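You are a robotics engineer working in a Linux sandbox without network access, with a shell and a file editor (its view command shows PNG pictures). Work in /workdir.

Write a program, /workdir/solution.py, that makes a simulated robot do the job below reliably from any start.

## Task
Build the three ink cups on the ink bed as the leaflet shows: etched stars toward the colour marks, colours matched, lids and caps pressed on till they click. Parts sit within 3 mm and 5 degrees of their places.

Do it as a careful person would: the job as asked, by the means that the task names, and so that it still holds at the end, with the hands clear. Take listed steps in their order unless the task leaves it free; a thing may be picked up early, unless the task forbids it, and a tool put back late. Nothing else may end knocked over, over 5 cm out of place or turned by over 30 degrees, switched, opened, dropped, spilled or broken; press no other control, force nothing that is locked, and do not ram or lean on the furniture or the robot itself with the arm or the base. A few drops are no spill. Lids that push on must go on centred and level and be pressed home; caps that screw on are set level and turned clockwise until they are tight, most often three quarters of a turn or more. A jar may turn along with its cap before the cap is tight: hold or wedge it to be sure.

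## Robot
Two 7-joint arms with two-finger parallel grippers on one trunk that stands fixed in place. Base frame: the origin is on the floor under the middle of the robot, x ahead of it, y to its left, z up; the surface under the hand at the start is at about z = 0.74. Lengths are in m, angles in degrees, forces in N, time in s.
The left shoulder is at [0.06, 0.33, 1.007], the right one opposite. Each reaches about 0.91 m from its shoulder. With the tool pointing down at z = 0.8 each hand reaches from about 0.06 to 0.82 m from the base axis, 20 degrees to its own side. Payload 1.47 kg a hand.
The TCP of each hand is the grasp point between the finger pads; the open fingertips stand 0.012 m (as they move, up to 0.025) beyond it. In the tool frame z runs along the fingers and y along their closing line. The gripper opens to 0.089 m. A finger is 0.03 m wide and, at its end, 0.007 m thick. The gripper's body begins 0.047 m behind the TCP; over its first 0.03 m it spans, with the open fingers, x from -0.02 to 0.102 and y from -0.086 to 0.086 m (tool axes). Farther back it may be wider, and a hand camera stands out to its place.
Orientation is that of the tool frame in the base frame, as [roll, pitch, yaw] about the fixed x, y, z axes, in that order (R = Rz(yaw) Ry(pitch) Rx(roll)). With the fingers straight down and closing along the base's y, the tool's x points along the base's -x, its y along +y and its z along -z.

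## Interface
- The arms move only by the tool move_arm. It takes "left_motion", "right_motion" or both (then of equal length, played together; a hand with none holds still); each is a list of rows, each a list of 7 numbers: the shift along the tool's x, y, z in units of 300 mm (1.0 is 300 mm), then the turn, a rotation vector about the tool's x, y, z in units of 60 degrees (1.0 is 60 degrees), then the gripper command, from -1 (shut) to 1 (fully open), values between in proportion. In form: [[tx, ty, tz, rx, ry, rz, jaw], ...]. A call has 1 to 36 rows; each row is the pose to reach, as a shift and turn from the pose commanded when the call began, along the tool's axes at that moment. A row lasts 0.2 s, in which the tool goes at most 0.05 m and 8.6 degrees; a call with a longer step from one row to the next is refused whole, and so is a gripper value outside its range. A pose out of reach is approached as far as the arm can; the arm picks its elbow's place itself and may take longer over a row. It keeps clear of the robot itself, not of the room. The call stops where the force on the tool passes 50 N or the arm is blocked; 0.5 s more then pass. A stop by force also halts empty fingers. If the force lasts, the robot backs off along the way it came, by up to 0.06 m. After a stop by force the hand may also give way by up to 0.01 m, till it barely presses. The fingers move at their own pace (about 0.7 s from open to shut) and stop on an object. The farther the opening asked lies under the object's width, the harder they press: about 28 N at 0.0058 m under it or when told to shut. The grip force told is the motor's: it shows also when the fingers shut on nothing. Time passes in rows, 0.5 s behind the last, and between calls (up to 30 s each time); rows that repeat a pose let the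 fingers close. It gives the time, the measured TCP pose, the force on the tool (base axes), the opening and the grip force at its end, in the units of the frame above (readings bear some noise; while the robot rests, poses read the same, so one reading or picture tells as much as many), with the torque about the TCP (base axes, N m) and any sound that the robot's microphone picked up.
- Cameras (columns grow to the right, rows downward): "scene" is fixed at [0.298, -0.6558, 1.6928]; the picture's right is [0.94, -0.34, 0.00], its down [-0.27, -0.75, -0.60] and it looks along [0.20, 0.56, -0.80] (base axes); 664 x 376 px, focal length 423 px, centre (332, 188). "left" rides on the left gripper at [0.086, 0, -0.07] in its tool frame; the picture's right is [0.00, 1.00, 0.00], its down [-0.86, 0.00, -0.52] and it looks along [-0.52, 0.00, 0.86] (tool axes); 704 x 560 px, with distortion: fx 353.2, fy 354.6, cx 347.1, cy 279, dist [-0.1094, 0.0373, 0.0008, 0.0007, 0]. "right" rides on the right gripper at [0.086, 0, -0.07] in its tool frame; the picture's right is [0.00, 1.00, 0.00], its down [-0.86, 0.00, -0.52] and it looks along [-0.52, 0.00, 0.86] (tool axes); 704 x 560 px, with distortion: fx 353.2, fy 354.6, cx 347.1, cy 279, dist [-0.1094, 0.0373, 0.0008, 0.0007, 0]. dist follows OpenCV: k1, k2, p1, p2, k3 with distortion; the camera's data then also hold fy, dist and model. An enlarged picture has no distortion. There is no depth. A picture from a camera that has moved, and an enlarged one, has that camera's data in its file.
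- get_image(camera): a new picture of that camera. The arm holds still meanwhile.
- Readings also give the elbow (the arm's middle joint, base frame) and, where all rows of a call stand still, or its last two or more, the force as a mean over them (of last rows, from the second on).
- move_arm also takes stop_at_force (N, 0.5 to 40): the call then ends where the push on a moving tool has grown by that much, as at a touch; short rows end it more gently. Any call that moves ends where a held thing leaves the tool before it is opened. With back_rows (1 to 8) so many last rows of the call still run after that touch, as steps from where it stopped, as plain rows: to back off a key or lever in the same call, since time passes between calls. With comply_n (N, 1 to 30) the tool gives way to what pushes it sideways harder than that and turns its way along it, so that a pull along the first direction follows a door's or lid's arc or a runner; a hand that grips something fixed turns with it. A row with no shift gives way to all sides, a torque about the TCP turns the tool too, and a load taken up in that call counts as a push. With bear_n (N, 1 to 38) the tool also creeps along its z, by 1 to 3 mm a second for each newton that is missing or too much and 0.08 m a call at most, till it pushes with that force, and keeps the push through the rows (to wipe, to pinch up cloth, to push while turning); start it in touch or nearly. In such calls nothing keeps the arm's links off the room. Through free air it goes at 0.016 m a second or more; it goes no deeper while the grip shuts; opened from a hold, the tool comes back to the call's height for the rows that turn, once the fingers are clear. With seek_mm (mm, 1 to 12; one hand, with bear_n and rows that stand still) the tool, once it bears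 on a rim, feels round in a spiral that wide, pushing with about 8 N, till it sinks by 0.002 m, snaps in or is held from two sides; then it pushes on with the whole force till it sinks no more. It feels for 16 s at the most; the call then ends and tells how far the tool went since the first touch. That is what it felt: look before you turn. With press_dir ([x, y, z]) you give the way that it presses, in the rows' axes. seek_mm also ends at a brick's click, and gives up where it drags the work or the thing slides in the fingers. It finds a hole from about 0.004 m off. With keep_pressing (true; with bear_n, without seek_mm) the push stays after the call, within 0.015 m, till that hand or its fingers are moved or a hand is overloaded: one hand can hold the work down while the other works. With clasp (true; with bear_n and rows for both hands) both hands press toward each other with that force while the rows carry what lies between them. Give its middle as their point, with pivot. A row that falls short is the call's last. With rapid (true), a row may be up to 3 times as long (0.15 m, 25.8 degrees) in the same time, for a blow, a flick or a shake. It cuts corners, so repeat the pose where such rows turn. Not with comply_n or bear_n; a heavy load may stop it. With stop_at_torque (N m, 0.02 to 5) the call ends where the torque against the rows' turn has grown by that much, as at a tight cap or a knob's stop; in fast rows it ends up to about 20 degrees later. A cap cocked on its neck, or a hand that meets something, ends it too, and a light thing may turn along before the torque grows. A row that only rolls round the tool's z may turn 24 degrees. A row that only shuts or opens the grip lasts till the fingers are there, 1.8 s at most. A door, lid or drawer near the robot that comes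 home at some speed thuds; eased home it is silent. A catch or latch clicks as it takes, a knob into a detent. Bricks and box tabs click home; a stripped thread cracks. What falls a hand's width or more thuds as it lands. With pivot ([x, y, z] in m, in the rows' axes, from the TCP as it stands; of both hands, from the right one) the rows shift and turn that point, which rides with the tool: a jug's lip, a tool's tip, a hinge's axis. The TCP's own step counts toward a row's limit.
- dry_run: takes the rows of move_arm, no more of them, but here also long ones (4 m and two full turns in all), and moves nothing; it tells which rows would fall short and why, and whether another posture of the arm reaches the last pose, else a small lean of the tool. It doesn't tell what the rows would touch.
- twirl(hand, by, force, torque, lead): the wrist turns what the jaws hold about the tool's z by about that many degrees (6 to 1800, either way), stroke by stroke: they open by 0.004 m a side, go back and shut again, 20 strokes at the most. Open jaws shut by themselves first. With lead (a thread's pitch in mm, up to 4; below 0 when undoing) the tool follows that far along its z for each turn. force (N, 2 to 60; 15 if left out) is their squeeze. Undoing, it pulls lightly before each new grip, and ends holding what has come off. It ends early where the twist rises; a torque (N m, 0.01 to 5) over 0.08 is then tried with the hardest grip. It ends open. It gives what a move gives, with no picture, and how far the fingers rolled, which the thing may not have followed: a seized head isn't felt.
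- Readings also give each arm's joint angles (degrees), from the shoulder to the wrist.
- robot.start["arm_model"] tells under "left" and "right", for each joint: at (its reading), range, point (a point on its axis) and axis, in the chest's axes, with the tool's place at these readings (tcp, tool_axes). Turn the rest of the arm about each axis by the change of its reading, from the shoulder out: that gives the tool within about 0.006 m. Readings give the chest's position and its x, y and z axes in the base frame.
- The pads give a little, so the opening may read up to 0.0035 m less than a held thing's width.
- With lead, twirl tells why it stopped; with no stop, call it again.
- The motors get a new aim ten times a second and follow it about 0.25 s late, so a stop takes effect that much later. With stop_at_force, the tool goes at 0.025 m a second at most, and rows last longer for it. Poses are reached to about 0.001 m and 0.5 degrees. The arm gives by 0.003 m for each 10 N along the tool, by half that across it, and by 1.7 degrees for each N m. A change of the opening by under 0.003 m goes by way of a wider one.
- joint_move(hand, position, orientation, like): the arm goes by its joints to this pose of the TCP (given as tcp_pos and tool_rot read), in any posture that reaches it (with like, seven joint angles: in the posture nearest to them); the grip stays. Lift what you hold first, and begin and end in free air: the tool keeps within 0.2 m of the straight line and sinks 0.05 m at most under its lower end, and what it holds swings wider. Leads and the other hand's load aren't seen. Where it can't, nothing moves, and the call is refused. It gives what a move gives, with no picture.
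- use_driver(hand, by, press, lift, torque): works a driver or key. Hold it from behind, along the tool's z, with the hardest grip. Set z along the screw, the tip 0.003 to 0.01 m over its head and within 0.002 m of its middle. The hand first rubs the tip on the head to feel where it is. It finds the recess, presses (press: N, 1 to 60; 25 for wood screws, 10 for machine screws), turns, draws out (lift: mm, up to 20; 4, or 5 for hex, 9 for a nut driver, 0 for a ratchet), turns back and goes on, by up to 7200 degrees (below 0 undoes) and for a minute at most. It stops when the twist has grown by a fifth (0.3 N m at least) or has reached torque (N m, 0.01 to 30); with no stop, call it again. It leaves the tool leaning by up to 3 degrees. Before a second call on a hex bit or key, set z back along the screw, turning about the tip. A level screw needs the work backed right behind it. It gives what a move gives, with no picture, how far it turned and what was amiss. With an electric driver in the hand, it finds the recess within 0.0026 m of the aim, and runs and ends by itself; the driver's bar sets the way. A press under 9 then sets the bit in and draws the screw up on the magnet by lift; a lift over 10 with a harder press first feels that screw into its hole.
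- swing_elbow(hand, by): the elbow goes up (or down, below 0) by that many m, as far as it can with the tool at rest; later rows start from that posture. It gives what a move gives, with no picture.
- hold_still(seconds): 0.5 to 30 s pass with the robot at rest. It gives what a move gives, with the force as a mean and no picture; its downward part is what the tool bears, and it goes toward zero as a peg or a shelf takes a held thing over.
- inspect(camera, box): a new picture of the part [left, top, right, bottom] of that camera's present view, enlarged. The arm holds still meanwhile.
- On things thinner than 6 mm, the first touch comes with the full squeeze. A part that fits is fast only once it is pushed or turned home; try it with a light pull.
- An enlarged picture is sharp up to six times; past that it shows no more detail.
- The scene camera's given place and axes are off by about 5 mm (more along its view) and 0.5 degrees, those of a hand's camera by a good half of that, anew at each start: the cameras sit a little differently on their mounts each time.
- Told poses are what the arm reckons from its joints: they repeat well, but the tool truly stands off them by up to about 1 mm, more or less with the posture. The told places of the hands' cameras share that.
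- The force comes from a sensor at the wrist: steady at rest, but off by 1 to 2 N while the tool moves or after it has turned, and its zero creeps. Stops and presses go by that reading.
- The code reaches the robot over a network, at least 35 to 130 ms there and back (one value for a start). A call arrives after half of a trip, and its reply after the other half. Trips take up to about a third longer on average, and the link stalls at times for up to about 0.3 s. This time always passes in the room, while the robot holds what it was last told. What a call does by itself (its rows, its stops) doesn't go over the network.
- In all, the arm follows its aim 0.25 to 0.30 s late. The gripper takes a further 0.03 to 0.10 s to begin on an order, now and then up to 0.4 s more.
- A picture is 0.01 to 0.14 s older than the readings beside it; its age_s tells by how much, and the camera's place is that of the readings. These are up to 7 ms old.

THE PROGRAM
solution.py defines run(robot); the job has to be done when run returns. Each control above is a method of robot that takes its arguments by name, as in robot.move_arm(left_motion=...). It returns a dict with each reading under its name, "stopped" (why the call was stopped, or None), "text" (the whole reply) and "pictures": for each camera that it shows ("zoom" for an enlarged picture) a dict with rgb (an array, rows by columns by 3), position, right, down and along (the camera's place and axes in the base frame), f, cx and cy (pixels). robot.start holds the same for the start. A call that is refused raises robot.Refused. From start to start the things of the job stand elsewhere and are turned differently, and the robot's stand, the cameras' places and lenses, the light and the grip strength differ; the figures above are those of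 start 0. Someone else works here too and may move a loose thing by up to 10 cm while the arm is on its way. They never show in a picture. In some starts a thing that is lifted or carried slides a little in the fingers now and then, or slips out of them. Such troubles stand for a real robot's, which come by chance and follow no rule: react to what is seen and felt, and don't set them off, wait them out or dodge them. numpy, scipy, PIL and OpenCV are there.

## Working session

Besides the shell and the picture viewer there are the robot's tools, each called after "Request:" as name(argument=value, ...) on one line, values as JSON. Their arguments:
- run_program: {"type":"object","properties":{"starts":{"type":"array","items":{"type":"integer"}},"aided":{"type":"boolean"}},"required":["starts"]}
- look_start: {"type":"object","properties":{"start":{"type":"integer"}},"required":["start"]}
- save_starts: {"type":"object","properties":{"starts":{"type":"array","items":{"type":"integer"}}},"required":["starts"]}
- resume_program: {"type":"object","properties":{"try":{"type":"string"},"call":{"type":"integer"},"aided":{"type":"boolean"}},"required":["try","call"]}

Start 0 reads:
clock: 0.0
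left_tcp_pos: [0.4276, 0.1773, 1.0106]
left_tool_rot: [-180.0, 0.0, 180.0]
left_contact_force: [0.0, 0.0, 0.0]
left_wrist_torque: [0.0, 0.0, 0.0]
left_grip_width: 0.0888
left_gripper_force: 0.0
left_joint angles: [38.9, -15.8, -14.6, 125.5, -4.2, 69.8, -153.7]
left_elbow: [0.0439, 0.36, 1.3031]
right_tcp_pos: [0.4462, -0.1229, 1.0254]
right_tool_rot: [-180.0, 0.0, 180.0]
right_contact_force: [0.0, 0.0, 0.0]
right_wrist_torque: [0.0, 0.0, 0.0]
right_grip_width: 0.0888
right_gripper_force: 0.0
right_joint angles: [42.5, -8.0, -13.4, 115.8, -2.0, 72.0, -150.2]
right_elbow: [0.075, -0.332, 1.3041]
chest position: [0.0002, -0.0002, 1.0071]
chest axes: [[1.0, 0.0, 0.0], [0.0, 1.0, 0.0], [0.0, 0.0, 1.0]]
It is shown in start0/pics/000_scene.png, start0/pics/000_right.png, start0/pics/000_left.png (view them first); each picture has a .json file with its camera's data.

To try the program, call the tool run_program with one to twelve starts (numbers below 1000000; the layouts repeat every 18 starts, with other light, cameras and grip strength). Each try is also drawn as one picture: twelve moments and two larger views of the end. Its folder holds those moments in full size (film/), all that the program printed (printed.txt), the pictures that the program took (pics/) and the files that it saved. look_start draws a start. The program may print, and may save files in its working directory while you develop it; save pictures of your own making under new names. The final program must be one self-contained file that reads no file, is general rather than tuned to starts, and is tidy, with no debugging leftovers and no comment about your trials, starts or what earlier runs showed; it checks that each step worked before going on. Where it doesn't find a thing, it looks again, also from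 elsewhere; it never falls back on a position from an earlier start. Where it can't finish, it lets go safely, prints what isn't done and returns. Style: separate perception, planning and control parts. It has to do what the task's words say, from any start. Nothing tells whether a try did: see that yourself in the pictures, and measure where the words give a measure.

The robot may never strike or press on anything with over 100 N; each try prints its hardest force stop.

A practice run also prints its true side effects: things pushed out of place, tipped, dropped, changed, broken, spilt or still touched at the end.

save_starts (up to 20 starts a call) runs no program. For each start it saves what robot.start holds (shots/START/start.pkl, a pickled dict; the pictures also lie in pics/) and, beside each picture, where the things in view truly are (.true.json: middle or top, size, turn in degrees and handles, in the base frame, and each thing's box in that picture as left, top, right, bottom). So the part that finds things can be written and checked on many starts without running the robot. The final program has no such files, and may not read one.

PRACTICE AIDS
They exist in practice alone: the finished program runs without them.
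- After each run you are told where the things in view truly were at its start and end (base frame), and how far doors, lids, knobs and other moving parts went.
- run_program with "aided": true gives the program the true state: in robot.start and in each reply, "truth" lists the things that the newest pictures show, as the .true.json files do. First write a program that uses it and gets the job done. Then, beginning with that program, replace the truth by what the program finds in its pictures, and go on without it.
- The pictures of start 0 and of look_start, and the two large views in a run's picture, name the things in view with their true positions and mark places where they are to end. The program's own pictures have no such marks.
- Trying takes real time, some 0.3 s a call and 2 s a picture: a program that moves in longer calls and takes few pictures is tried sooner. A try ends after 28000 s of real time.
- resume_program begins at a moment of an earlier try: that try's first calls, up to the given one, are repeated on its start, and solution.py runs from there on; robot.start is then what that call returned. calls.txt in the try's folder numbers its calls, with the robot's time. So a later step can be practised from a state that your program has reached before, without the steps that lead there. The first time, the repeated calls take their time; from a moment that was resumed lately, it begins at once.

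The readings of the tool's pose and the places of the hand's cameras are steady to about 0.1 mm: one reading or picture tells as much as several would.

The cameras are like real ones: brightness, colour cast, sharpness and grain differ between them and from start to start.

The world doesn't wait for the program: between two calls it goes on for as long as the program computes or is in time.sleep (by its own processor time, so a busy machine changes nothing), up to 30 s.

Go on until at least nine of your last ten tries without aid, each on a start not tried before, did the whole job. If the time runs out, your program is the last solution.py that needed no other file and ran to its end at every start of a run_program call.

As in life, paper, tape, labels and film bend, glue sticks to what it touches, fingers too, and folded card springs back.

```bash
cd /workdir; ls -laR . | head -50; cat start0/pics/*.json; nproc; free -g; python3 -c "import cv2, scipy, numpy; print(cv2.__version__, scipy.__version__, numpy.__version__)"
```

```text
.:
total 16
drwxr-xr-x  4 agent agent 4096 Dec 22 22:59 .
drwxr-xr-x 22 root  root  4096 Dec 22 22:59 ..
drwxr-xr-x  2 agent agent 4096 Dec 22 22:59 pics
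drwxr-xr-x  3 agent agent 4096 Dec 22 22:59 start0

./pics:
total 8
drwxr-xr-x 2 agent agent 4096 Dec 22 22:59 .
drwxr-xr-x 4 agent agent 4096 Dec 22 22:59 ..

./start0:
total 12
drwxr-xr-x 3 agent agent 4096 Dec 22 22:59 .
drwxr-xr-x 4 agent agent 4096 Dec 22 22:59 ..
drwxr-xr-x 2 agent agent 4096 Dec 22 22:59 pics

./start0/pics:
total 1460
drwxr-xr-x 2 agent agent   4096 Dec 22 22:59 .
drwxr-xr-x 3 agent agent   4096 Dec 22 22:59 ..
-rw-r--r-- 1 agent agent    273 Jan  1  1970 000_left.json
-rw-r--r-- 1 agent agent 593777 Jan  1  1970 000_left.png
-rw-r--r-- 1 agent agent    269 Jan  1  1970 000_right.json
-rw-r--r-- 1 agent agent 473993 Jan  1  1970 000_right.png
-rw-r--r-- 1 agent agent    198 Jan  1  1970 000_scene.json
-rw-r--r-- 1 agent agent 401667 Jan  1  1970 000_scene.png
{"position": [0.3415, 0.1776, 1.0783], "right": [0.0001, 1.0, 0.0004], "down": [0.8559, -0.0002, 0.5171], "along": [0.5171, 0.0003, -0.8559], "f": 353.2, "cx": 347.1, "cy": 279.0, "fy": 354.6, "dist": [-0.1094, 0.0373, 0.0008, 0.0007, 0], "model": "radial", "age_s": 0.044}{"position": [0.3603, -0.1221, 1.0945], "right": [0.0006, 1.0, 0.0005], "down": [0.856, -0.0007, 0.5169], "along": [0.5169, 0.0, -0.856], "f": 353.2, "cx": 347.1, "cy": 279.0, "fy": 354.6, "dist": [-0.1094, 0.0373, 0.0008, 0.0007, 0], "model": "radial", "age_s": 0.035}{"position": [0.298, -0.6558, 1.6928], "right": [0.9398, -0.3416, 0.0], "down": [-0.2734, -0.7523, -0.5994], "along": [0.2048, 0.5633, -0.8005], "f": 423.1, "cx": 332.0, "cy": 188.0, "age_s": 0.017}2
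               total        used        free      shared  buff/cache   available
Mem:               3           0           3           0           0           3
Swap:              0           0           0
4.12.0 1.16.1 2.3.5
```

View /workdir/start0/pics/000_scene.png

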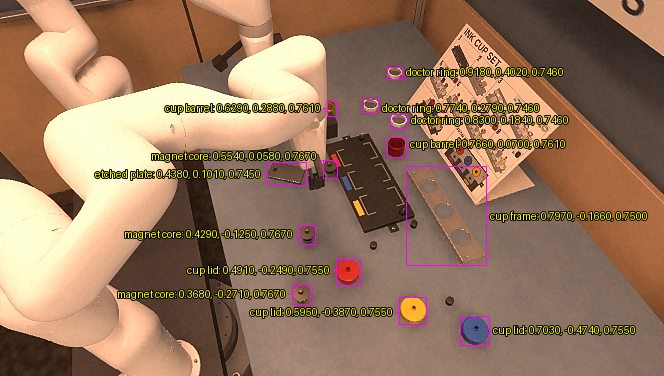

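View /workdir/start0/pics/000_right.png

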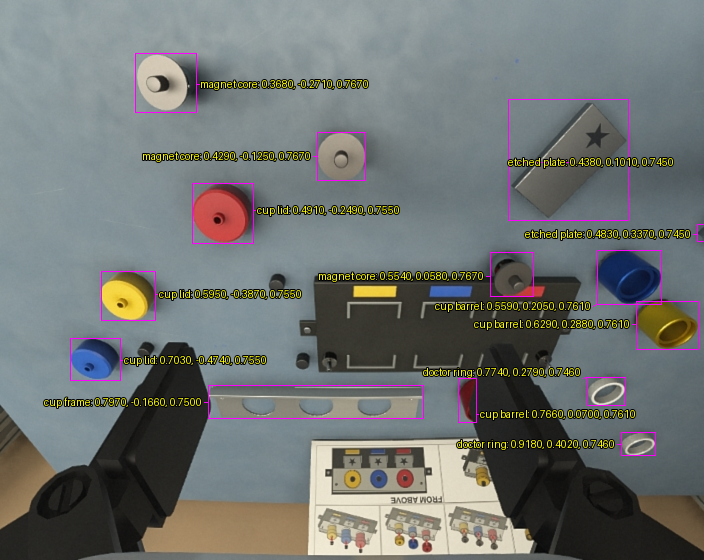

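View /workdir/start0/pics/000_left.png

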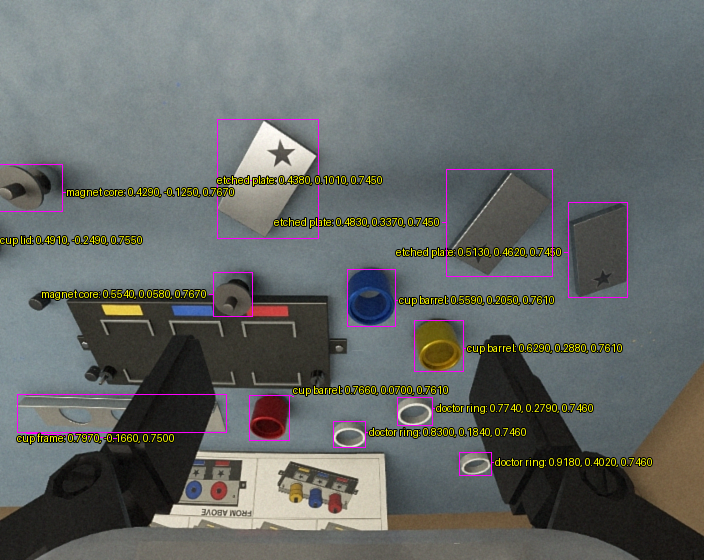

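Request:
save_starts(starts=[0,1,2,3,4,5,6,7,8,9,10,11,12,13,14,15,16,17])

```text
shots/0: start.pkl, pics/000_scene.true.json, pics/000_right.true.json, pics/000_left.true.json
shots/1: start.pkl, pics/000_scene.true.json, pics/000_right.true.json, pics/000_left.true.json
shots/2: start.pkl, pics/000_scene.true.json, pics/000_right.true.json, pics/000_left.true.json
shots/3: start.pkl, pics/000_scene.true.json, pics/000_right.true.json, pics/000_left.true.json
shots/4: start.pkl, pics/000_scene.true.json, pics/000_right.true.json, pics/000_left.true.json
shots/5: start.pkl, pics/000_scene.true.json, pics/000_right.true.json, pics/000_left.true.json
shots/6: start.pkl, pics/000_scene.true.json, pics/000_right.true.json, pics/000_left.true.json
shots/7: start.pkl, pics/000_scene.true.json, pics/000_right.true.json, pics/000_left.true.json
shots/8: start.pkl, pics/000_scene.true.json, pics/000_right.true.json, pics/000_left.true.json
shots/9: start.pkl, pics/000_scene.true.json, pics/000_right.true.json, pics/000_left.true.json
shots/10: start.pkl, pics/000_scene.true.json, pics/000_right.true.json, pics/000_left.true.json
shots/11: start.pkl, pics/000_scene.true.json, pics/000_right.true.json, pics/000_left.true.json
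shots/12: start.pkl, pics/000_scene.true.json, pics/000_right.true.json, pics/000_left.true.json
shots/13: start.pkl, pics/000_scene.true.json, pics/000_right.true.json, pics/000_left.true.json
shots/14: start.pkl, pics/000_scene.true.json, pics/000_right.true.json, pics/000_left.true.json
shots/15: start.pkl, pics/000_scene.true.json, pics/000_right.true.json, pics/000_left.true.json
shots/16: start.pkl, pics/000_scene.true.json, pics/000_right.true.json, pics/000_left.true.json
shots/17: start.pkl, pics/000_scene.true.json, pics/000_right.true.json, pics/000_left.true.json
```

Request:
look_start(start=1)

```text
clock: 0.0
left_tcp_pos: [0.4138, 0.206, 1.0524]
left_tool_rot: [179.9, 0.0, -180.0]
left_contact_force: [0.0, 0.0, 0.0]
left_wrist_torque: [0.0, 0.0, 0.0]
left_grip_width: 0.0888
left_gripper_force: 0.1
left_joint angles: [84.1, -35.5, -49.0, 121.7, -26.2, 84.0, -136.1]
left_elbow: [0.085, 0.475, 1.2662]
right_tcp_pos: [0.3819, -0.0878, 1.092]
right_tool_rot: [180.0, 0.0, -180.0]
right_contact_force: [0.0, 0.0, 0.0]
right_wrist_torque: [0.0, 0.0, 0.0]
right_grip_width: 0.0888
right_gripper_force: 0.0
right_joint angles: [46.5, -14.7, -8.1, 111.5, -2.1, 83.0, -141.1]
right_elbow: [0.0491, -0.3531, 1.3039]
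chest position: [-0.0, 0.0001, 1.0071]
chest axes: [[1.0, 0.0, 0.0], [0.0, 1.0, 0.0], [0.0, 0.0, 1.0]]
pictures: runs/002_start1/pics/000_scene.png, runs/002_start1/pics/000_right.png, runs/002_start1/pics/000_left.png
```

```bash
cd /workdir; ls shots/0 shots/0/pics; cat shots/0/pics/000_scene.true.json; echo; cat shots/0/pics/000_right.true.json; python3 -c "
import pickle
d=pickle.load(open('shots/0/start.pkl','rb'))
for k,v in d.items():
    if k=='pictures':
        for c,p in v.items(): print(c,{a:(b if a!='rgb' else b.shape) for a,b in p.items()})
    else: print(k,repr(v))
"
```

```text
shots/0:
pics
start.pkl

shots/0/pics:
000_left.json
000_left.png
000_left.true.json
000_right.json
000_right.png
000_right.true.json
000_scene.json
000_scene.png
000_scene.true.json
{"time_s": 0.0, "things": [{"name": "etched plate", "centre": [0.513, 0.462, 0.745], "size": [0.056, 0.1, 0.01], "yaw": 113.0, "tilt": 0, "foot_top_z": [0.74, 0.75]}, {"name": "etched plate", "centre": [0.483, 0.337, 0.745], "size": [0.056, 0.1, 0.01], "yaw": 61.0, "tilt": 0, "foot_top_z": [0.74, 0.75]}, {"name": "etched plate", "centre": [0.438, 0.101, 0.745], "size": [0.056, 0.1, 0.01], "yaw": -124.0, "tilt": 0, "foot_top_z": [0.74, 0.75], "box": [267, 162, 306, 185]}, {"name": "cup frame", "centre": [0.797, -0.166, 0.75], "size": [0.308, 0.072, 0.02], "yaw": 90.0, "tilt": 0, "foot_top_z": [0.74, 0.76], "box": [406, 166, 486, 265]}, {"name": "doctor ring", "centre": [0.83, 0.184, 0.746], "size": [0.05, 0.05, 0.013], "yaw": -160.0, "tilt": 0, "foot_top_z": [0.74, 0.753], "box": [390, 114, 407, 128]}, {"name": "doctor ring", "centre": [0.918, 0.402, 0.746], "size": [0.05, 0.05, 0.013], "yaw": 39.0, "tilt": 0, "foot_top_z": [0.74, 0.753], "box": [387, 67, 402, 79]}, {"name": "doctor ring", "centre":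 [0.774, 0.279, 0.746], "size": [0.05, 0.05, 0.013], "yaw": 115.0, "tilt": 0, "foot_top_z": [0.74, 0.753], "box": [363, 99, 378, 112]}, {"name": "cup barrel", "centre": [0.766, 0.07, 0.761], "size": [0.05, 0.05, 0.043], "yaw": -151.0, "tilt": 0, "foot_top_z": [0.74, 0.783], "box": [387, 137, 406, 157]}, {"name": "cup barrel", "centre": [0.559, 0.205, 0.761], "size": [0.05, 0.05, 0.043], "yaw": 109.0, "tilt": 0, "foot_top_z": [0.74, 0.783]}, {"name": "cup barrel", "centre": [0.629, 0.288, 0.761], "size": [0.05, 0.05, 0.043], "yaw": 113.0, "tilt": 0, "foot_top_z": [0.74, 0.783], "box": [327, 100, 336, 116]}, {"name": "magnet core", "centre": [0.429, -0.125, 0.767], "size": [0.041, 0.041, 0.054], "yaw": 79.0, "tilt": 0, "foot_top_z": [0.74, 0.794], "box": [299, 225, 315, 244]}, {"name": "magnet core", "centre": [0.554, 0.058, 0.767], "size": [0.041, 0.041, 0.054], "yaw": -145.0, "tilt": 0, "foot_top_z": [0.74, 0.794], "box": [323, 160, 337, 178]}, {"name": "magnet core", "centre": [0.368, -0.271, 0.767], "size": [0.041, 0.041, 0.054], "yaw": -131.0, "tilt": 0, "foot_top_z": [0.74, 0.794], "box": [292, 284, 310, 304]}, {"name": "cup lid", "centre": [0.491, -0.249, 0.755], "size": [0.057, 0.057, 0.03], "yaw": -110.0, "tilt": 0, "foot_top_z": [0.74, 0.77], "box": [336, 259, 360, 285]}, {"name": "cup lid", "centre": [0.703, -0.474, 0.755], "size": [0.057, 0.057, 0.03], "yaw": -33.0, "tilt": 0, "foot_top_z": [0.74, 0.77], "box": [460, 316, 489, 345]}, {"name": "cup lid", "centre": [0.595, -0.387, 0.755], "size": [0.057, 0.057, 0.03], "yaw": 125.0, "tilt": 0, "foot_top_z": [0.74, 0.77], "box": [399, 297, 426, 324]}]}
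{"time_s": 0.0, "things": [{"name": "etched plate", "centre": [0.513, 0.462, 0.745], "size": [0.056, 0.1, 0.01], "yaw": 113.0, "tilt": 0, "foot_top_z": [0.74, 0.75]}, {"name": "etched plate", "centre": [0.483, 0.337, 0.745], "size": [0.056, 0.1, 0.01], "yaw": 61.0, "tilt": 0, "foot_top_z": [0.74, 0.75], "box": [697, 224, 707, 241]}, {"name": "etched plate", "centre": [0.438, 0.101, 0.745], "size": [0.056, 0.1, 0.01], "yaw": -124.0, "tilt": 0, "foot_top_z": [0.74, 0.75], "box": [508, 99, 628, 220]}, {"name": "cup frame", "centre": [0.797, -0.166, 0.75], "size": [0.308, 0.072, 0.02], "yaw": 90.0, "tilt": 0, "foot_top_z": [0.74, 0.76], "box": [208, 385, 423, 418]}, {"name": "doctor ring", "centre": [0.83, 0.184, 0.746], "size": [0.05, 0.05, 0.013], "yaw": -160.0, "tilt": 0, "foot_top_z": [0.74, 0.753]}, {"name": "doctor ring", "centre": [0.918, 0.402, 0.746], "size": [0.05, 0.05, 0.013], "yaw": 39.0, "tilt": 0, "foot_top_z": [0.74, 0.753], "box": [621, 432, 655, 455]}, {"name": "doctor ring", "centre": [0.774, 0.279, 0.746], "size": [0.05, 0.05, 0.013], "yaw": 115.0, "tilt": 0, "foot_top_z": [0.74, 0.753], "box": [587, 377, 625, 405]}, {"name": "cup barrel", "centre": [0.766, 0.07, 0.761], "size": [0.05, 0.05, 0.043], "yaw": -151.0, "tilt": 0, "foot_top_z": [0.74, 0.783], "box": [458, 378, 476, 422]}, {"name": "cup barrel", "centre": [0.559, 0.205, 0.761], "size": [0.05, 0.05, 0.043], "yaw": 109.0, "tilt": 0, "foot_top_z": [0.74, 0.783], "box": [597, 250, 661, 304]}, {"name": "cup barrel", "centre": [0.629, 0.288, 0.761], "size": [0.05, 0.05, 0.043], "yaw": 113.0, "tilt": 0, "foot_top_z": [0.74, 0.783], "box": [636, 301, 698, 349]}, {"name": "magnet core", "centre": [0.429, -0.125, 0.767], "size": [0.041, 0.041, 0.054], "yaw": 79.0, "tilt": 0, "foot_top_z": [0.74, 0.794], "box":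 [317, 132, 365, 180]}, {"name": "magnet core", "centre": [0.554, 0.058, 0.767], "size": [0.041, 0.041, 0.054], "yaw": -145.0, "tilt": 0, "foot_top_z": [0.74, 0.794], "box": [490, 252, 533, 296]}, {"name": "magnet core", "centre": [0.368, -0.271, 0.767], "size": [0.041, 0.041, 0.054], "yaw": -131.0, "tilt": 0, "foot_top_z": [0.74, 0.794], "box": [135, 53, 196, 112]}, {"name": "cup lid", "centre": [0.491, -0.249, 0.755], "size": [0.057, 0.057, 0.03], "yaw": -110.0, "tilt": 0, "foot_top_z": [0.74, 0.77], "box": [192, 183, 253, 243]}, {"name": "cup lid", "centre": [0.703, -0.474, 0.755], "size": [0.057, 0.057, 0.03], "yaw": -33.0, "tilt": 0, "foot_top_z": [0.74, 0.77], "box": [70, 338, 120, 380]}, {"name": "cup lid", "centre": [0.595, -0.387, 0.755], "size": [0.057, 0.057, 0.03], "yaw": 125.0, "tilt": 0, "foot_top_z": [0.74, 0.77], "box": [101, 271, 155, 320]}]}stopped None
text 'clock: 0.0\nleft_tcp_pos: [0.4276, 0.1773, 1.0106]\nleft_tool_rot: [-180.0, 0.0, 180.0]\nleft_contact_force: [0.0, 0.0, 0.0]\nleft_wrist_torque: [0.0, 0.0, 0.0]\nleft_grip_width: 0.0888\nleft_gripper_force: 0.0\nleft_joint angles: [38.9, -15.8, -14.6, 125.5, -4.2, 69.8, -153.7]\nleft_elbow: [0.0439, 0.36, 1.3031]\nright_tcp_pos: [0.4462, -0.1229, 1.0254]\nright_tool_rot: [-180.0, 0.0, 180.0]\nright_contact_force: [0.0, 0.0, 0.0]\nright_wrist_torque: [0.0, 0.0, 0.0]\nright_grip_width: 0.0888\nright_gripper_force: 0.0\nright_joint angles: [42.5, -8.0, -13.4, 115.8, -2.0, 72.0, -150.2]\nright_elbow: [0.075, -0.332, 1.3041]\nchest position: [0.0002, -0.0002, 1.0071]\nchest axes: [[1.0, 0.0, 0.0], [0.0, 1.0, 0.0], [0.0, 0.0, 1.0]]'
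clock 0.0
left_tcp_pos [0.4276, 0.1773, 1.0106]
left_tool_rot [-180.0, 0.0, 180.0]
left_contact_force [0.0, 0.0, 0.0]
left_wrist_torque [0.0, 0.0, 0.0]
left_grip_width 0.0888
left_gripper_force 0.0
left_joint angles [38.9, -15.8, -14.6, 125.5, -4.2, 69.8, -153.7]
left_elbow [0.0439, 0.36, 1.3031]
right_tcp_pos [0.4462, -0.1229, 1.0254]
right_tool_rot [-180.0, 0.0, 180.0]
right_contact_force [0.0, 0.0, 0.0]
right_wrist_torque [0.0, 0.0, 0.0]
right_grip_width 0.0888
right_gripper_force 0.0
right_joint angles [42.5, -8.0, -13.4, 115.8, -2.0, 72.0, -150.2]
right_elbow [0.075, -0.332, 1.3041]
chest position [0.0002, -0.0002, 1.0071]
chest axes [[1.0, 0.0, 0.0], [0.0, 1.0, 0.0], [0.0, 0.0, 1.0]]
scene {'position': array([ 0.298 , -0.6558,  1.6928]), 'right': array([ 0.9398, -0.3416,  0.    ]), 'down': array([-0.2734, -0.7523, -0.5994]), 'along': array([ 0.2048,  0.5633, -0.8005]), 'f': 423.1, 'cx': 332.0, 'cy': 188.0, 'age_s': 0.017, 'rgb': (376, 664, 3)}
right {'position': array([ 0.3603, -0.1221,  1.0945]), 'right': array([6.e-04, 1.e+00, 5.e-04]), 'down': array([ 8.560e-01, -7.000e-04,  5.169e-01]), 'along': array([ 0.5169,  0.    , -0.856 ]), 'f': 353.2, 'cx': 347.1, 'cy': 279.0, 'fy': 354.6, 'dist': array([-0.1094,  0.0373,  0.0008,  0.0007,  0.    ]), 'model': 'radial', 'age_s': 0.035, 'rgb': (560, 704, 3)}
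left {'position': array([0.3415, 0.1776, 1.0783]), 'right': array([1.e-04, 1.e+00, 4.e-04]), 'down': array([ 8.559e-01, -2.000e-04,  5.171e-01]), 'along': array([ 5.171e-01,  3.000e-04, -8.559e-01]), 'f': 353.2, 'cx': 347.1, 'cy': 279.0, 'fy': 354.6, 'dist': array([-0.1094,  0.0373,  0.0008,  0.0007,  0.    ]), 'model': 'radial', 'age_s': 0.044, 'rgb': (560, 704, 3)}
arm_model {'left': {'at': [38.86, -15.78, -14.63, 125.5, -4.22, 69.81, -153.75], 'range': [[-175.0, 175.0], [-116.0, 118.0], [-175.0, 175.0], [-3.0, 181.0], [-175.0, 175.0], [-95.0, 178.0], [-175.0, 175.0]], 'point': [[0.06, 0.33, 0.0], [0.06, 0.33, 0.0], [-0.002, 0.38, 0.282], [0.0444, 0.3596, 0.2958], [0.3592, 0.2109, 0.2503], [0.3592, 0.2109, 0.2503], [0.4275, 0.1774, 0.1534]], 'axis': [[0.0, 0.0, -1.0], [0.6275, 0.7786, 0.0], [0.2117, -0.1706, -0.9623], [0.4179, 0.9059, -0.0687], [-0.8422, 0.4146, 0.3446], [0.4418, 0.8971, 0.0004], [-0.0007, -0.0001, 1.0]], 'slides': [False, False, False, False, False, False, False], 'tcp': [0.4276, 0.1774, 0.0036], 'tool_axes': [[-1.0, -0.0006, -0.0007], [-0.0006, 1.0, 0.0001], [0.0007, 0.0001, -1.0]]}, 'right': {'at': [42.49, -7.99, -13.4, 115.77, -1.96, 72.0, -150.19], 'range': [[-175.0, 175.0], [-116.0, 118.0], [-175.0, 175.0], [-3.0, 181.0], [-175.0, 175.0], [-95.0, 178.0], [-175.0, 175.0]], 'point': [[0.06, -0.33, 0.0], [0.06, -0.33, 0.0], [0.03, -0.3575, 0.2902], [0.0755, -0.3323, 0.2973], [0.3802, -0.1607, 0.2652], [0.3802, -0.1607, 0.2652], [0.4461, -0.1229, 0.1682]], 'axis': [[0.0, 0.0, 1.0], [-0.6755, 0.7374, 0.0], [-0.1025, -0.0939, 0.9903], [-0.4879, 0.8723, 0.0322], [0.8252, 0.473, -0.3087], [-0.4974, 0.8675, -0.0003], [0.0004, -0.0001, -1.0]], 'slides': [False, False, False, False, False, False, False], 'tcp': [0.4462, -0.123, 0.0184], 'tool_axes': [[-1.0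, -0.0003, -0.0004], [-0.0003, 1.0, -0.0001], [0.0004, -0.0001, -1.0]]}}
```

View /workdir/runs/002_start1/pics/000_scene.png

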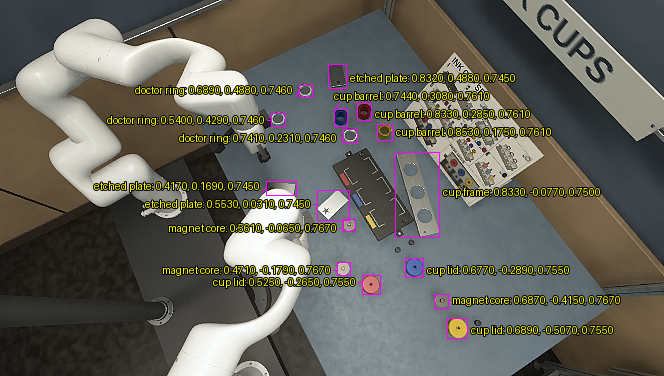

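```bash
mkdir -p /workdir/dev && cd /workdir && cat > dev/base.py <<'EOF'
import numpy as np, cv2, pickle, time
from scipy.spatial.transform import Rotation as Rot

def R_of(rpy): return Rot.from_euler('xyz', rpy, degrees=True).as_matrix()
def Rz(a): return Rot.from_euler('z', a, degrees=True).as_matrix()
def Ry(a): return Rot.from_euler('y', a, degrees=True).as_matrix()
def Rx(a): return Rot.from_euler('x', a, degrees=True).as_matrix()
DOWN = np.diag([-1., 1., -1.])
def down(yaw=0, pitch=0): return Rz(yaw) @ Ry(-pitch) @ DOWN

class Arm:
    def __init__(s, robot, hand):
        s.r, s.h = robot, hand
        s.read(robot.start); s.jaw = 1.0
    def read(s, rep):
        s.rep = rep
        s.p = np.array(rep[s.h + '_tcp_pos']); s.R = R_of(rep[s.h + '_tool_rot'])
    def go(s, p, R=None, jaw=None, step=0.045, **kw):
        R = s.R if R is None else R
        if jaw is not None: s.jaw = jaw
        d = s.R.T @ (np.array(p) - s.p); w = Rot.from_matrix(s.R.T @ R).as_rotvec(degrees=True)
        n = int(max(1, np.ceil(np.linalg.norm(d) / step), np.ceil(np.linalg.norm(w) / 8)))
        rows = [list(d * k / n / 0.3) + list(w * k / n / 60) + [s.jaw] for k in range(1, n + 1)]
        rep = s.r.move_arm(**{s.h + '_motion': rows}, **kw)
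        s.read(rep)
        return rep
def keep(name, pic):
    cv2.imwrite(name + '.png', pic['rgb'][:, :, ::-1])
    pickle.dump(pic, open(name + '.pkl', 'wb'))
EOF
cat dev/base.py > solution.py; cat >> solution.py <<'EOF'
def run(robot):
    t=time.time()
    keep('z_scene', robot.inspect(camera='scene', box=[400, 15, 580, 215])['pictures']['zoom'])
    R = Arm(robot, 'right')
    rep = R.go([0.72, -0.05, 0.98], down(0, 25))
    print(rep['text'], rep.keys(), rep['pictures'].keys(), time.time()-t)
    rep = robot.get_image(camera='right'); print(rep['text'], rep.keys(), time.time()-t)
    keep('leaf', rep['pictures']['right'])
    for i,b in enumerate([[150,100,550,420],[180,130,360,280],[340,130,520,280],[180,260,360,410],[340,260,520,410]]):
        rep = robot.inspect(camera='right', box=b)
        keep('leaf_z%d'%i, rep['pictures']['zoom'])
    print(rep['text'], {k:v for k,v in rep['pictures']['zoom'].items() if k!='rgb'}, time.time()-t)
EOF
```

```text
(no output)
```

Request:
run_program(starts=[0], aided=true)

```text
start 0: the program ran to its end; ended at 3 s after 8 calls; force stops 0; side effects: none; picture: runs/003_start0/film.png
truly, at the start (base frame, m): etched plate middle [0.513, 0.462, 0.745], turned 113.0 degrees; etched plate middle [0.483, 0.337, 0.745], turned 61.0 degrees; etched plate middle [0.438, 0.101, 0.745], turned -124.0 degrees; cup frame middle [0.797, -0.166, 0.75], turned 90.0 degrees; doctor ring middle [0.83, 0.184, 0.746], turned -160.0 degrees; doctor ring middle [0.918, 0.402, 0.746], turned 39.0 degrees; doctor ring middle [0.774, 0.279, 0.746], turned 115.0 degrees; cup barrel middle [0.766, 0.07, 0.761], turned -151.0 degrees; cup barrel middle [0.559, 0.205, 0.761], turned 109.0 degrees; cup barrel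 middle [0.629, 0.288, 0.761], turned 113.0 degrees; magnet core middle [0.429, -0.125, 0.767], turned 79.0 degrees; magnet core middle [0.554, 0.058, 0.767], turned -145.0 degrees; magnet core middle [0.368, -0.271, 0.767], turned -131.0 degrees; cup lid middle [0.491, -0.249, 0.755], turned -110.0 degrees; cup lid middle [0.703, -0.474, 0.755], turned -33.0 degrees; cup lid middle [0.595, -0.387, 0.755], turned 125.0 degrees
truly, at the end (base frame, m): etched plate middle [0.513, 0.462, 0.745], turned 113.0 degrees; etched plate middle [0.483, 0.337, 0.745], turned 61.0 degrees; etched plate middle [0.438, 0.101, 0.745], turned -124.0 degrees; cup frame middle [0.797, -0.166, 0.75], turned 90.0 degrees; doctor ring middle [0.83, 0.184, 0.746], turned -160.0 degrees; doctor ring middle [0.918, 0.402, 0.746], turned 39.0 degrees; doctor ring middle [0.774, 0.279, 0.746], turned 115.0 degrees; cup barrel middle [0.766, 0.07, 0.761], turned -151.0 degrees; cup barrel middle [0.559, 0.205, 0.761], turned 109.0 degrees; cup barrel middle [0.629, 0.288, 0.761], turned 113.0 degrees; magnet core middle [0.429, -0.125, 0.767], turned 79.0 degrees; magnet core middle [0.554, 0.058, 0.767], turned -145.0 degrees; magnet core middle [0.368, -0.271, 0.767], turned -131.0 degrees; cup lid middle [0.491, -0.249, 0.755], turned -110.0 degrees; cup lid middle [0.703, -0.474, 0.755], turned -33.0 degrees; cup lid middle [0.595, -0.387, 0.755], turned 125.0 degrees
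clock: 2.1
left_tcp_pos: [0.4275, 0.1773, 1.0105]
left_tool_rot: [-180.0, 0.1, 180.0]
left_contact_force: [0.2, 0.1, -0.2]
left_wrist_torque: [-0.01, 0.02, -0.01]
left_grip_width: 0.0888
left_gripper_force: 0.1
left_joint angles: [38.9, -15.8, -14.6, 125.5, -4.2, 69.8, -153.7]
left_elbow: [0.0439, 0.36, 1.3031]
right_tcp_pos: [0.7204, -0.0501, 0.9806]
right_tool_rot: [-180.0, 24.9, 180.0]
right_contact_force: [-0.2, 0.0, 0.4]
right_wrist_torque: [0.0, -0.03, -0.01]
right_grip_width: 0.0888
right_gripper_force: 0.1
right_joint angles: [36.6, 34.0, -15.4, 77.2, -2.5, 47.1, -153.3]
right_elbow: [0.2341, -0.2181, 1.2209]
right joints allow a turn about the tool's z of: [360.0, -30.0]
chest position: [0.0002, -0.0001, 1.0071]
chest axes: [[1.0, 0.0001, 0.0], [-0.0001, 1.0, -0.0001], [0.0, 0.0001, 1.0]] dict_keys(['stopped', 'text', 'clock', 'left_tcp_pos', 'left_tool_rot', 'left_contact_force', 'left_wrist_torque', 'left_grip_width', 'left_gripper_force', 'left_joint angles', 'left_elbow', 'right_tcp_pos', 'right_tool_rot', 'right_contact_force', 'right_wrist_torque', 'right_grip_width', 'right_gripper_force', 'right_joint angles', 'right_elbow', "right joints allow a turn about the tool's z of", 'chest position', 'chest axes', 'truth', 'pictures']) dict_keys([]) 2.170445442199707
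taken dict_keys(['stopped', 'text', 'taken', 'truth', 'pictures']) 3.4683337211608887
3.64 times; it has an f, cx and cy of its own {'position': array([ 0.6128, -0.0493,  1.0062]), 'right': array([-5.0e-04,  1.0e+00,  1.3e-03]), 'down': array([ 5.574e-01, -8.000e-04,  8.302e-01]), 'along': array([ 0.8302,  0.0012, -0.5574]), 'f': 1285.2, 'cx': 38.8, 'cy': 70.8, 'age_s': 0.026} 7.917462587356567
```

```bash
cd /workdir; ls -R runs/003_start0 | head -60; cat runs/003_start0/calls.txt
```

```text
runs/003_start0:
calls.txt
film
film.png
leaf.pkl
leaf.png
leaf_z0.pkl
leaf_z0.png
leaf_z1.pkl
leaf_z1.png
leaf_z2.pkl
leaf_z2.png
leaf_z3.pkl
leaf_z3.png
leaf_z4.pkl
leaf_z4.png
pics
printed.txt
solution.py
z_scene.pkl
z_scene.png

runs/003_start0/film:
00_0s.png
01_0s.png
02_0s.png
03_0s.png
04_0s.png
05_0s.png
06_3s.png
07_3s.png
08_3s.png
09_3s.png
10_3s.png
11_3s.png

runs/003_start0/pics:
000_left.json
000_left.png
000_right.json
000_right.png
000_scene.json
000_scene.png
001_zoom.json
001_zoom.png
003_right.json
003_right.png
004_zoom.json
004_zoom.png
005_zoom.json
005_zoom.png
006_zoom.json
006_zoom.png
007_zoom.json
007_zoom.png
008_zoom.json
008_zoom.png
1 0.1 s inspect
2 2.1 s move_arm
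3 2.1 s get_image
4 2.2 s inspect
5 2.3 s inspect
6 2.4 s inspect
7 2.5 s inspect
8 2.5 s inspect
```

View /workdir/runs/003_start0/leaf_z0.png

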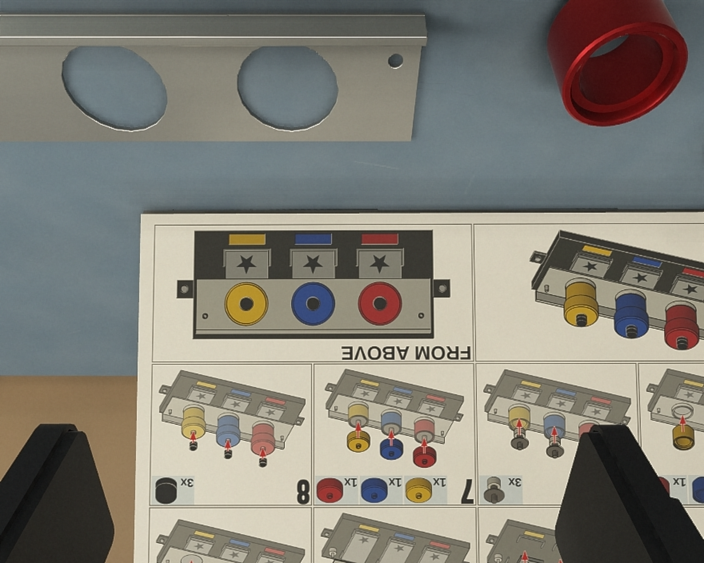

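View /workdir/runs/003_start0/z_scene.png

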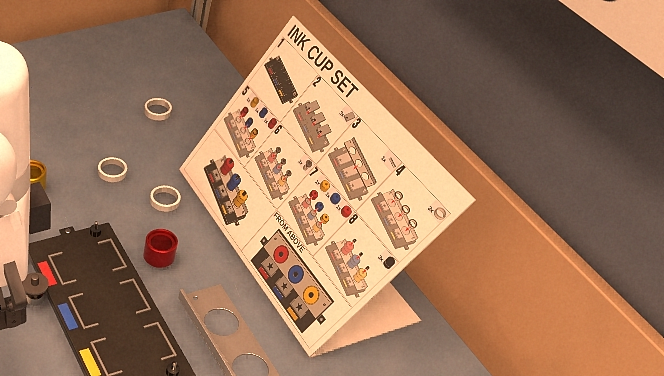

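```bash
cd /workdir; cat dev/base.py > solution.py; cat >> solution.py <<'EOF'
def proj(pic, P):
    d = np.array(P) - pic['position']
    x, y, z = d @ pic['right'], d @ pic['down'], d @ pic['along']
    return pic['cx'] + pic['f'] * x / z, pic['cy'] + pic['f'] * y / z
def run(robot):
    R = Arm(robot, 'right')
    rep = R.go([0.80, 0.0, 1.14], down(0, 35))
    print(rep['text'])
    rep = robot.get_image(camera='right')
    keep('leaf', rep['pictures']['right'])
    keep('leaf_all', robot.inspect(camera='right', box=[160,70,560,390])['pictures']['zoom'])
    k=0
    for y in (90,170,250):
        for x in (190,280,370,460):
            rep = robot.inspect(camera='right', box=[x,y,x+117,y+93])
            keep('leaf_z%d'%k, rep['pictures']['zoom']); k+=1
EOF
```

```text
(no output)
```

Request:
run_program(starts=[0], aided=true)

```text
start 0: the program ran to its end; ended at 4 s after 15 calls; force stops 0; side effects: none; picture: runs/004_start0/film.png
truly, at the start (base frame, m): etched plate middle [0.513, 0.462, 0.745], turned 113.0 degrees; etched plate middle [0.483, 0.337, 0.745], turned 61.0 degrees; etched plate middle [0.438, 0.101, 0.745], turned -124.0 degrees; cup frame middle [0.797, -0.166, 0.75], turned 90.0 degrees; doctor ring middle [0.83, 0.184, 0.746], turned -160.0 degrees; doctor ring middle [0.918, 0.402, 0.746], turned 39.0 degrees; doctor ring middle [0.774, 0.279, 0.746], turned 115.0 degrees; cup barrel middle [0.766, 0.07, 0.761], turned -151.0 degrees; cup barrel middle [0.559, 0.205, 0.761], turned 109.0 degrees; cup barrel middle [0.629, 0.288, 0.761], turned 113.0 degrees; magnet core middle [0.429, -0.125, 0.767], turned 79.0 degrees; magnet core middle [0.554, 0.058, 0.767], turned -145.0 degrees; magnet core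 middle [0.368, -0.271, 0.767], turned -131.0 degrees; cup lid middle [0.491, -0.249, 0.755], turned -110.0 degrees; cup lid middle [0.703, -0.474, 0.755], turned -33.0 degrees; cup lid middle [0.595, -0.387, 0.755], turned 125.0 degrees
truly, at the end (base frame, m): etched plate middle [0.513, 0.462, 0.745], turned 113.0 degrees; etched plate middle [0.483, 0.337, 0.745], turned 61.0 degrees; etched plate middle [0.438, 0.101, 0.745], turned -124.0 degrees; cup frame middle [0.797, -0.166, 0.75], turned 90.0 degrees; doctor ring middle [0.83, 0.184, 0.746], turned -160.0 degrees; doctor ring middle [0.918, 0.402, 0.746], turned 39.0 degrees; doctor ring middle [0.774, 0.279, 0.746], turned 115.0 degrees; cup barrel middle [0.766, 0.07, 0.761], turned -151.0 degrees; cup barrel middle [0.559, 0.205, 0.761], turned 109.0 degrees; cup barrel middle [0.629, 0.288, 0.761], turned 113.0 degrees; magnet core middle [0.429, -0.125, 0.767], turned 79.0 degrees; magnet core middle [0.554, 0.058, 0.767], turned -145.0 degrees; magnet core middle [0.368, -0.271, 0.767], turned -131.0 degrees; cup lid middle [0.491, -0.249, 0.755], turned -110.0 degrees; cup lid middle [0.703, -0.474, 0.755], turned -33.0 degrees; cup lid middle [0.595, -0.387, 0.755], turned 125.0 degrees
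clock: 2.4
left_tcp_pos: [0.4276, 0.1773, 1.0105]
left_tool_rot: [-180.0, 0.1, 180.0]
left_contact_force: [0.3, 0.2, 0.0]
left_wrist_torque: [-0.01, 0.03, 0.01]
left_grip_width: 0.0888
left_gripper_force: 0.1
left_joint angles: [38.9, -15.8, -14.6, 125.5, -4.2, 69.8, -153.7]
left_elbow: [0.0439, 0.36, 1.3031]
right_tcp_pos: [0.7491, -0.018, 1.1228]
right_tool_rot: [-179.9, 30.2, 180.0]
right_contact_force: [-0.2, -0.3, -0.5]
right_wrist_torque: [0.04, -0.07, 0.0]
right_grip_width: 0.0888
right_gripper_force: 0.1
right_joint angles: [31.0, 53.7, -11.9, 21.6, -3.5, 78.0, -153.8]
right_elbow: [0.2941, -0.2021, 1.1389]
right hand out of reach, approached as far as the arm can: row 8 (row 8: the arm is stretched; short by 0.013 m and 1.0 degrees)
right joints allow a turn about the tool's z of: [330.0, -20.0]
chest position: [0.0003, -0.0002, 1.0071]
chest axes: [[1.0, 0.0, -0.0001], [0.0, 1.0, 0.0], [0.0001, 0.0, 1.0]]
```

```bash
cd /workdir/runs/004_start0; python3 -c "
import cv2,numpy as np
a=cv2.imread('leaf_all.png'); print(a.shape)
cv2.imwrite('/tmp/a.png',cv2.resize(cv2.rotate(a,cv2.ROTATE_180),None,fx=1.6,fy=1.6,interpolation=cv2.INTER_CUBIC))
ims=[cv2.imread('leaf_z%d.png'%k) for k in range(12)]
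print([i.shape for i in ims])
s=704/117
M=np.zeros((int(260*s),int(390*s),3),np.uint8)
k=0
for y in (0,80,160):
    for x in (0,90,180,270):
        i=ims[k];k+=1
        M[int(y*s):int(y*s)+i.shape[0],int(x*s):int(x*s)+i.shape[1]]=i
cv2.imwrite('/tmp/m.png',cv2.rotate(M,cv2.ROTATE_180))
"
```

```text
(563, 704, 3)
[(563, 704, 3), (563, 704, 3), (563, 704, 3), (563, 704, 3), (563, 704, 3), (563, 704, 3), (563, 704, 3), (563, 704, 3), (563, 704, 3), (563, 704, 3), (563, 704, 3), (563, 704, 3)]
```

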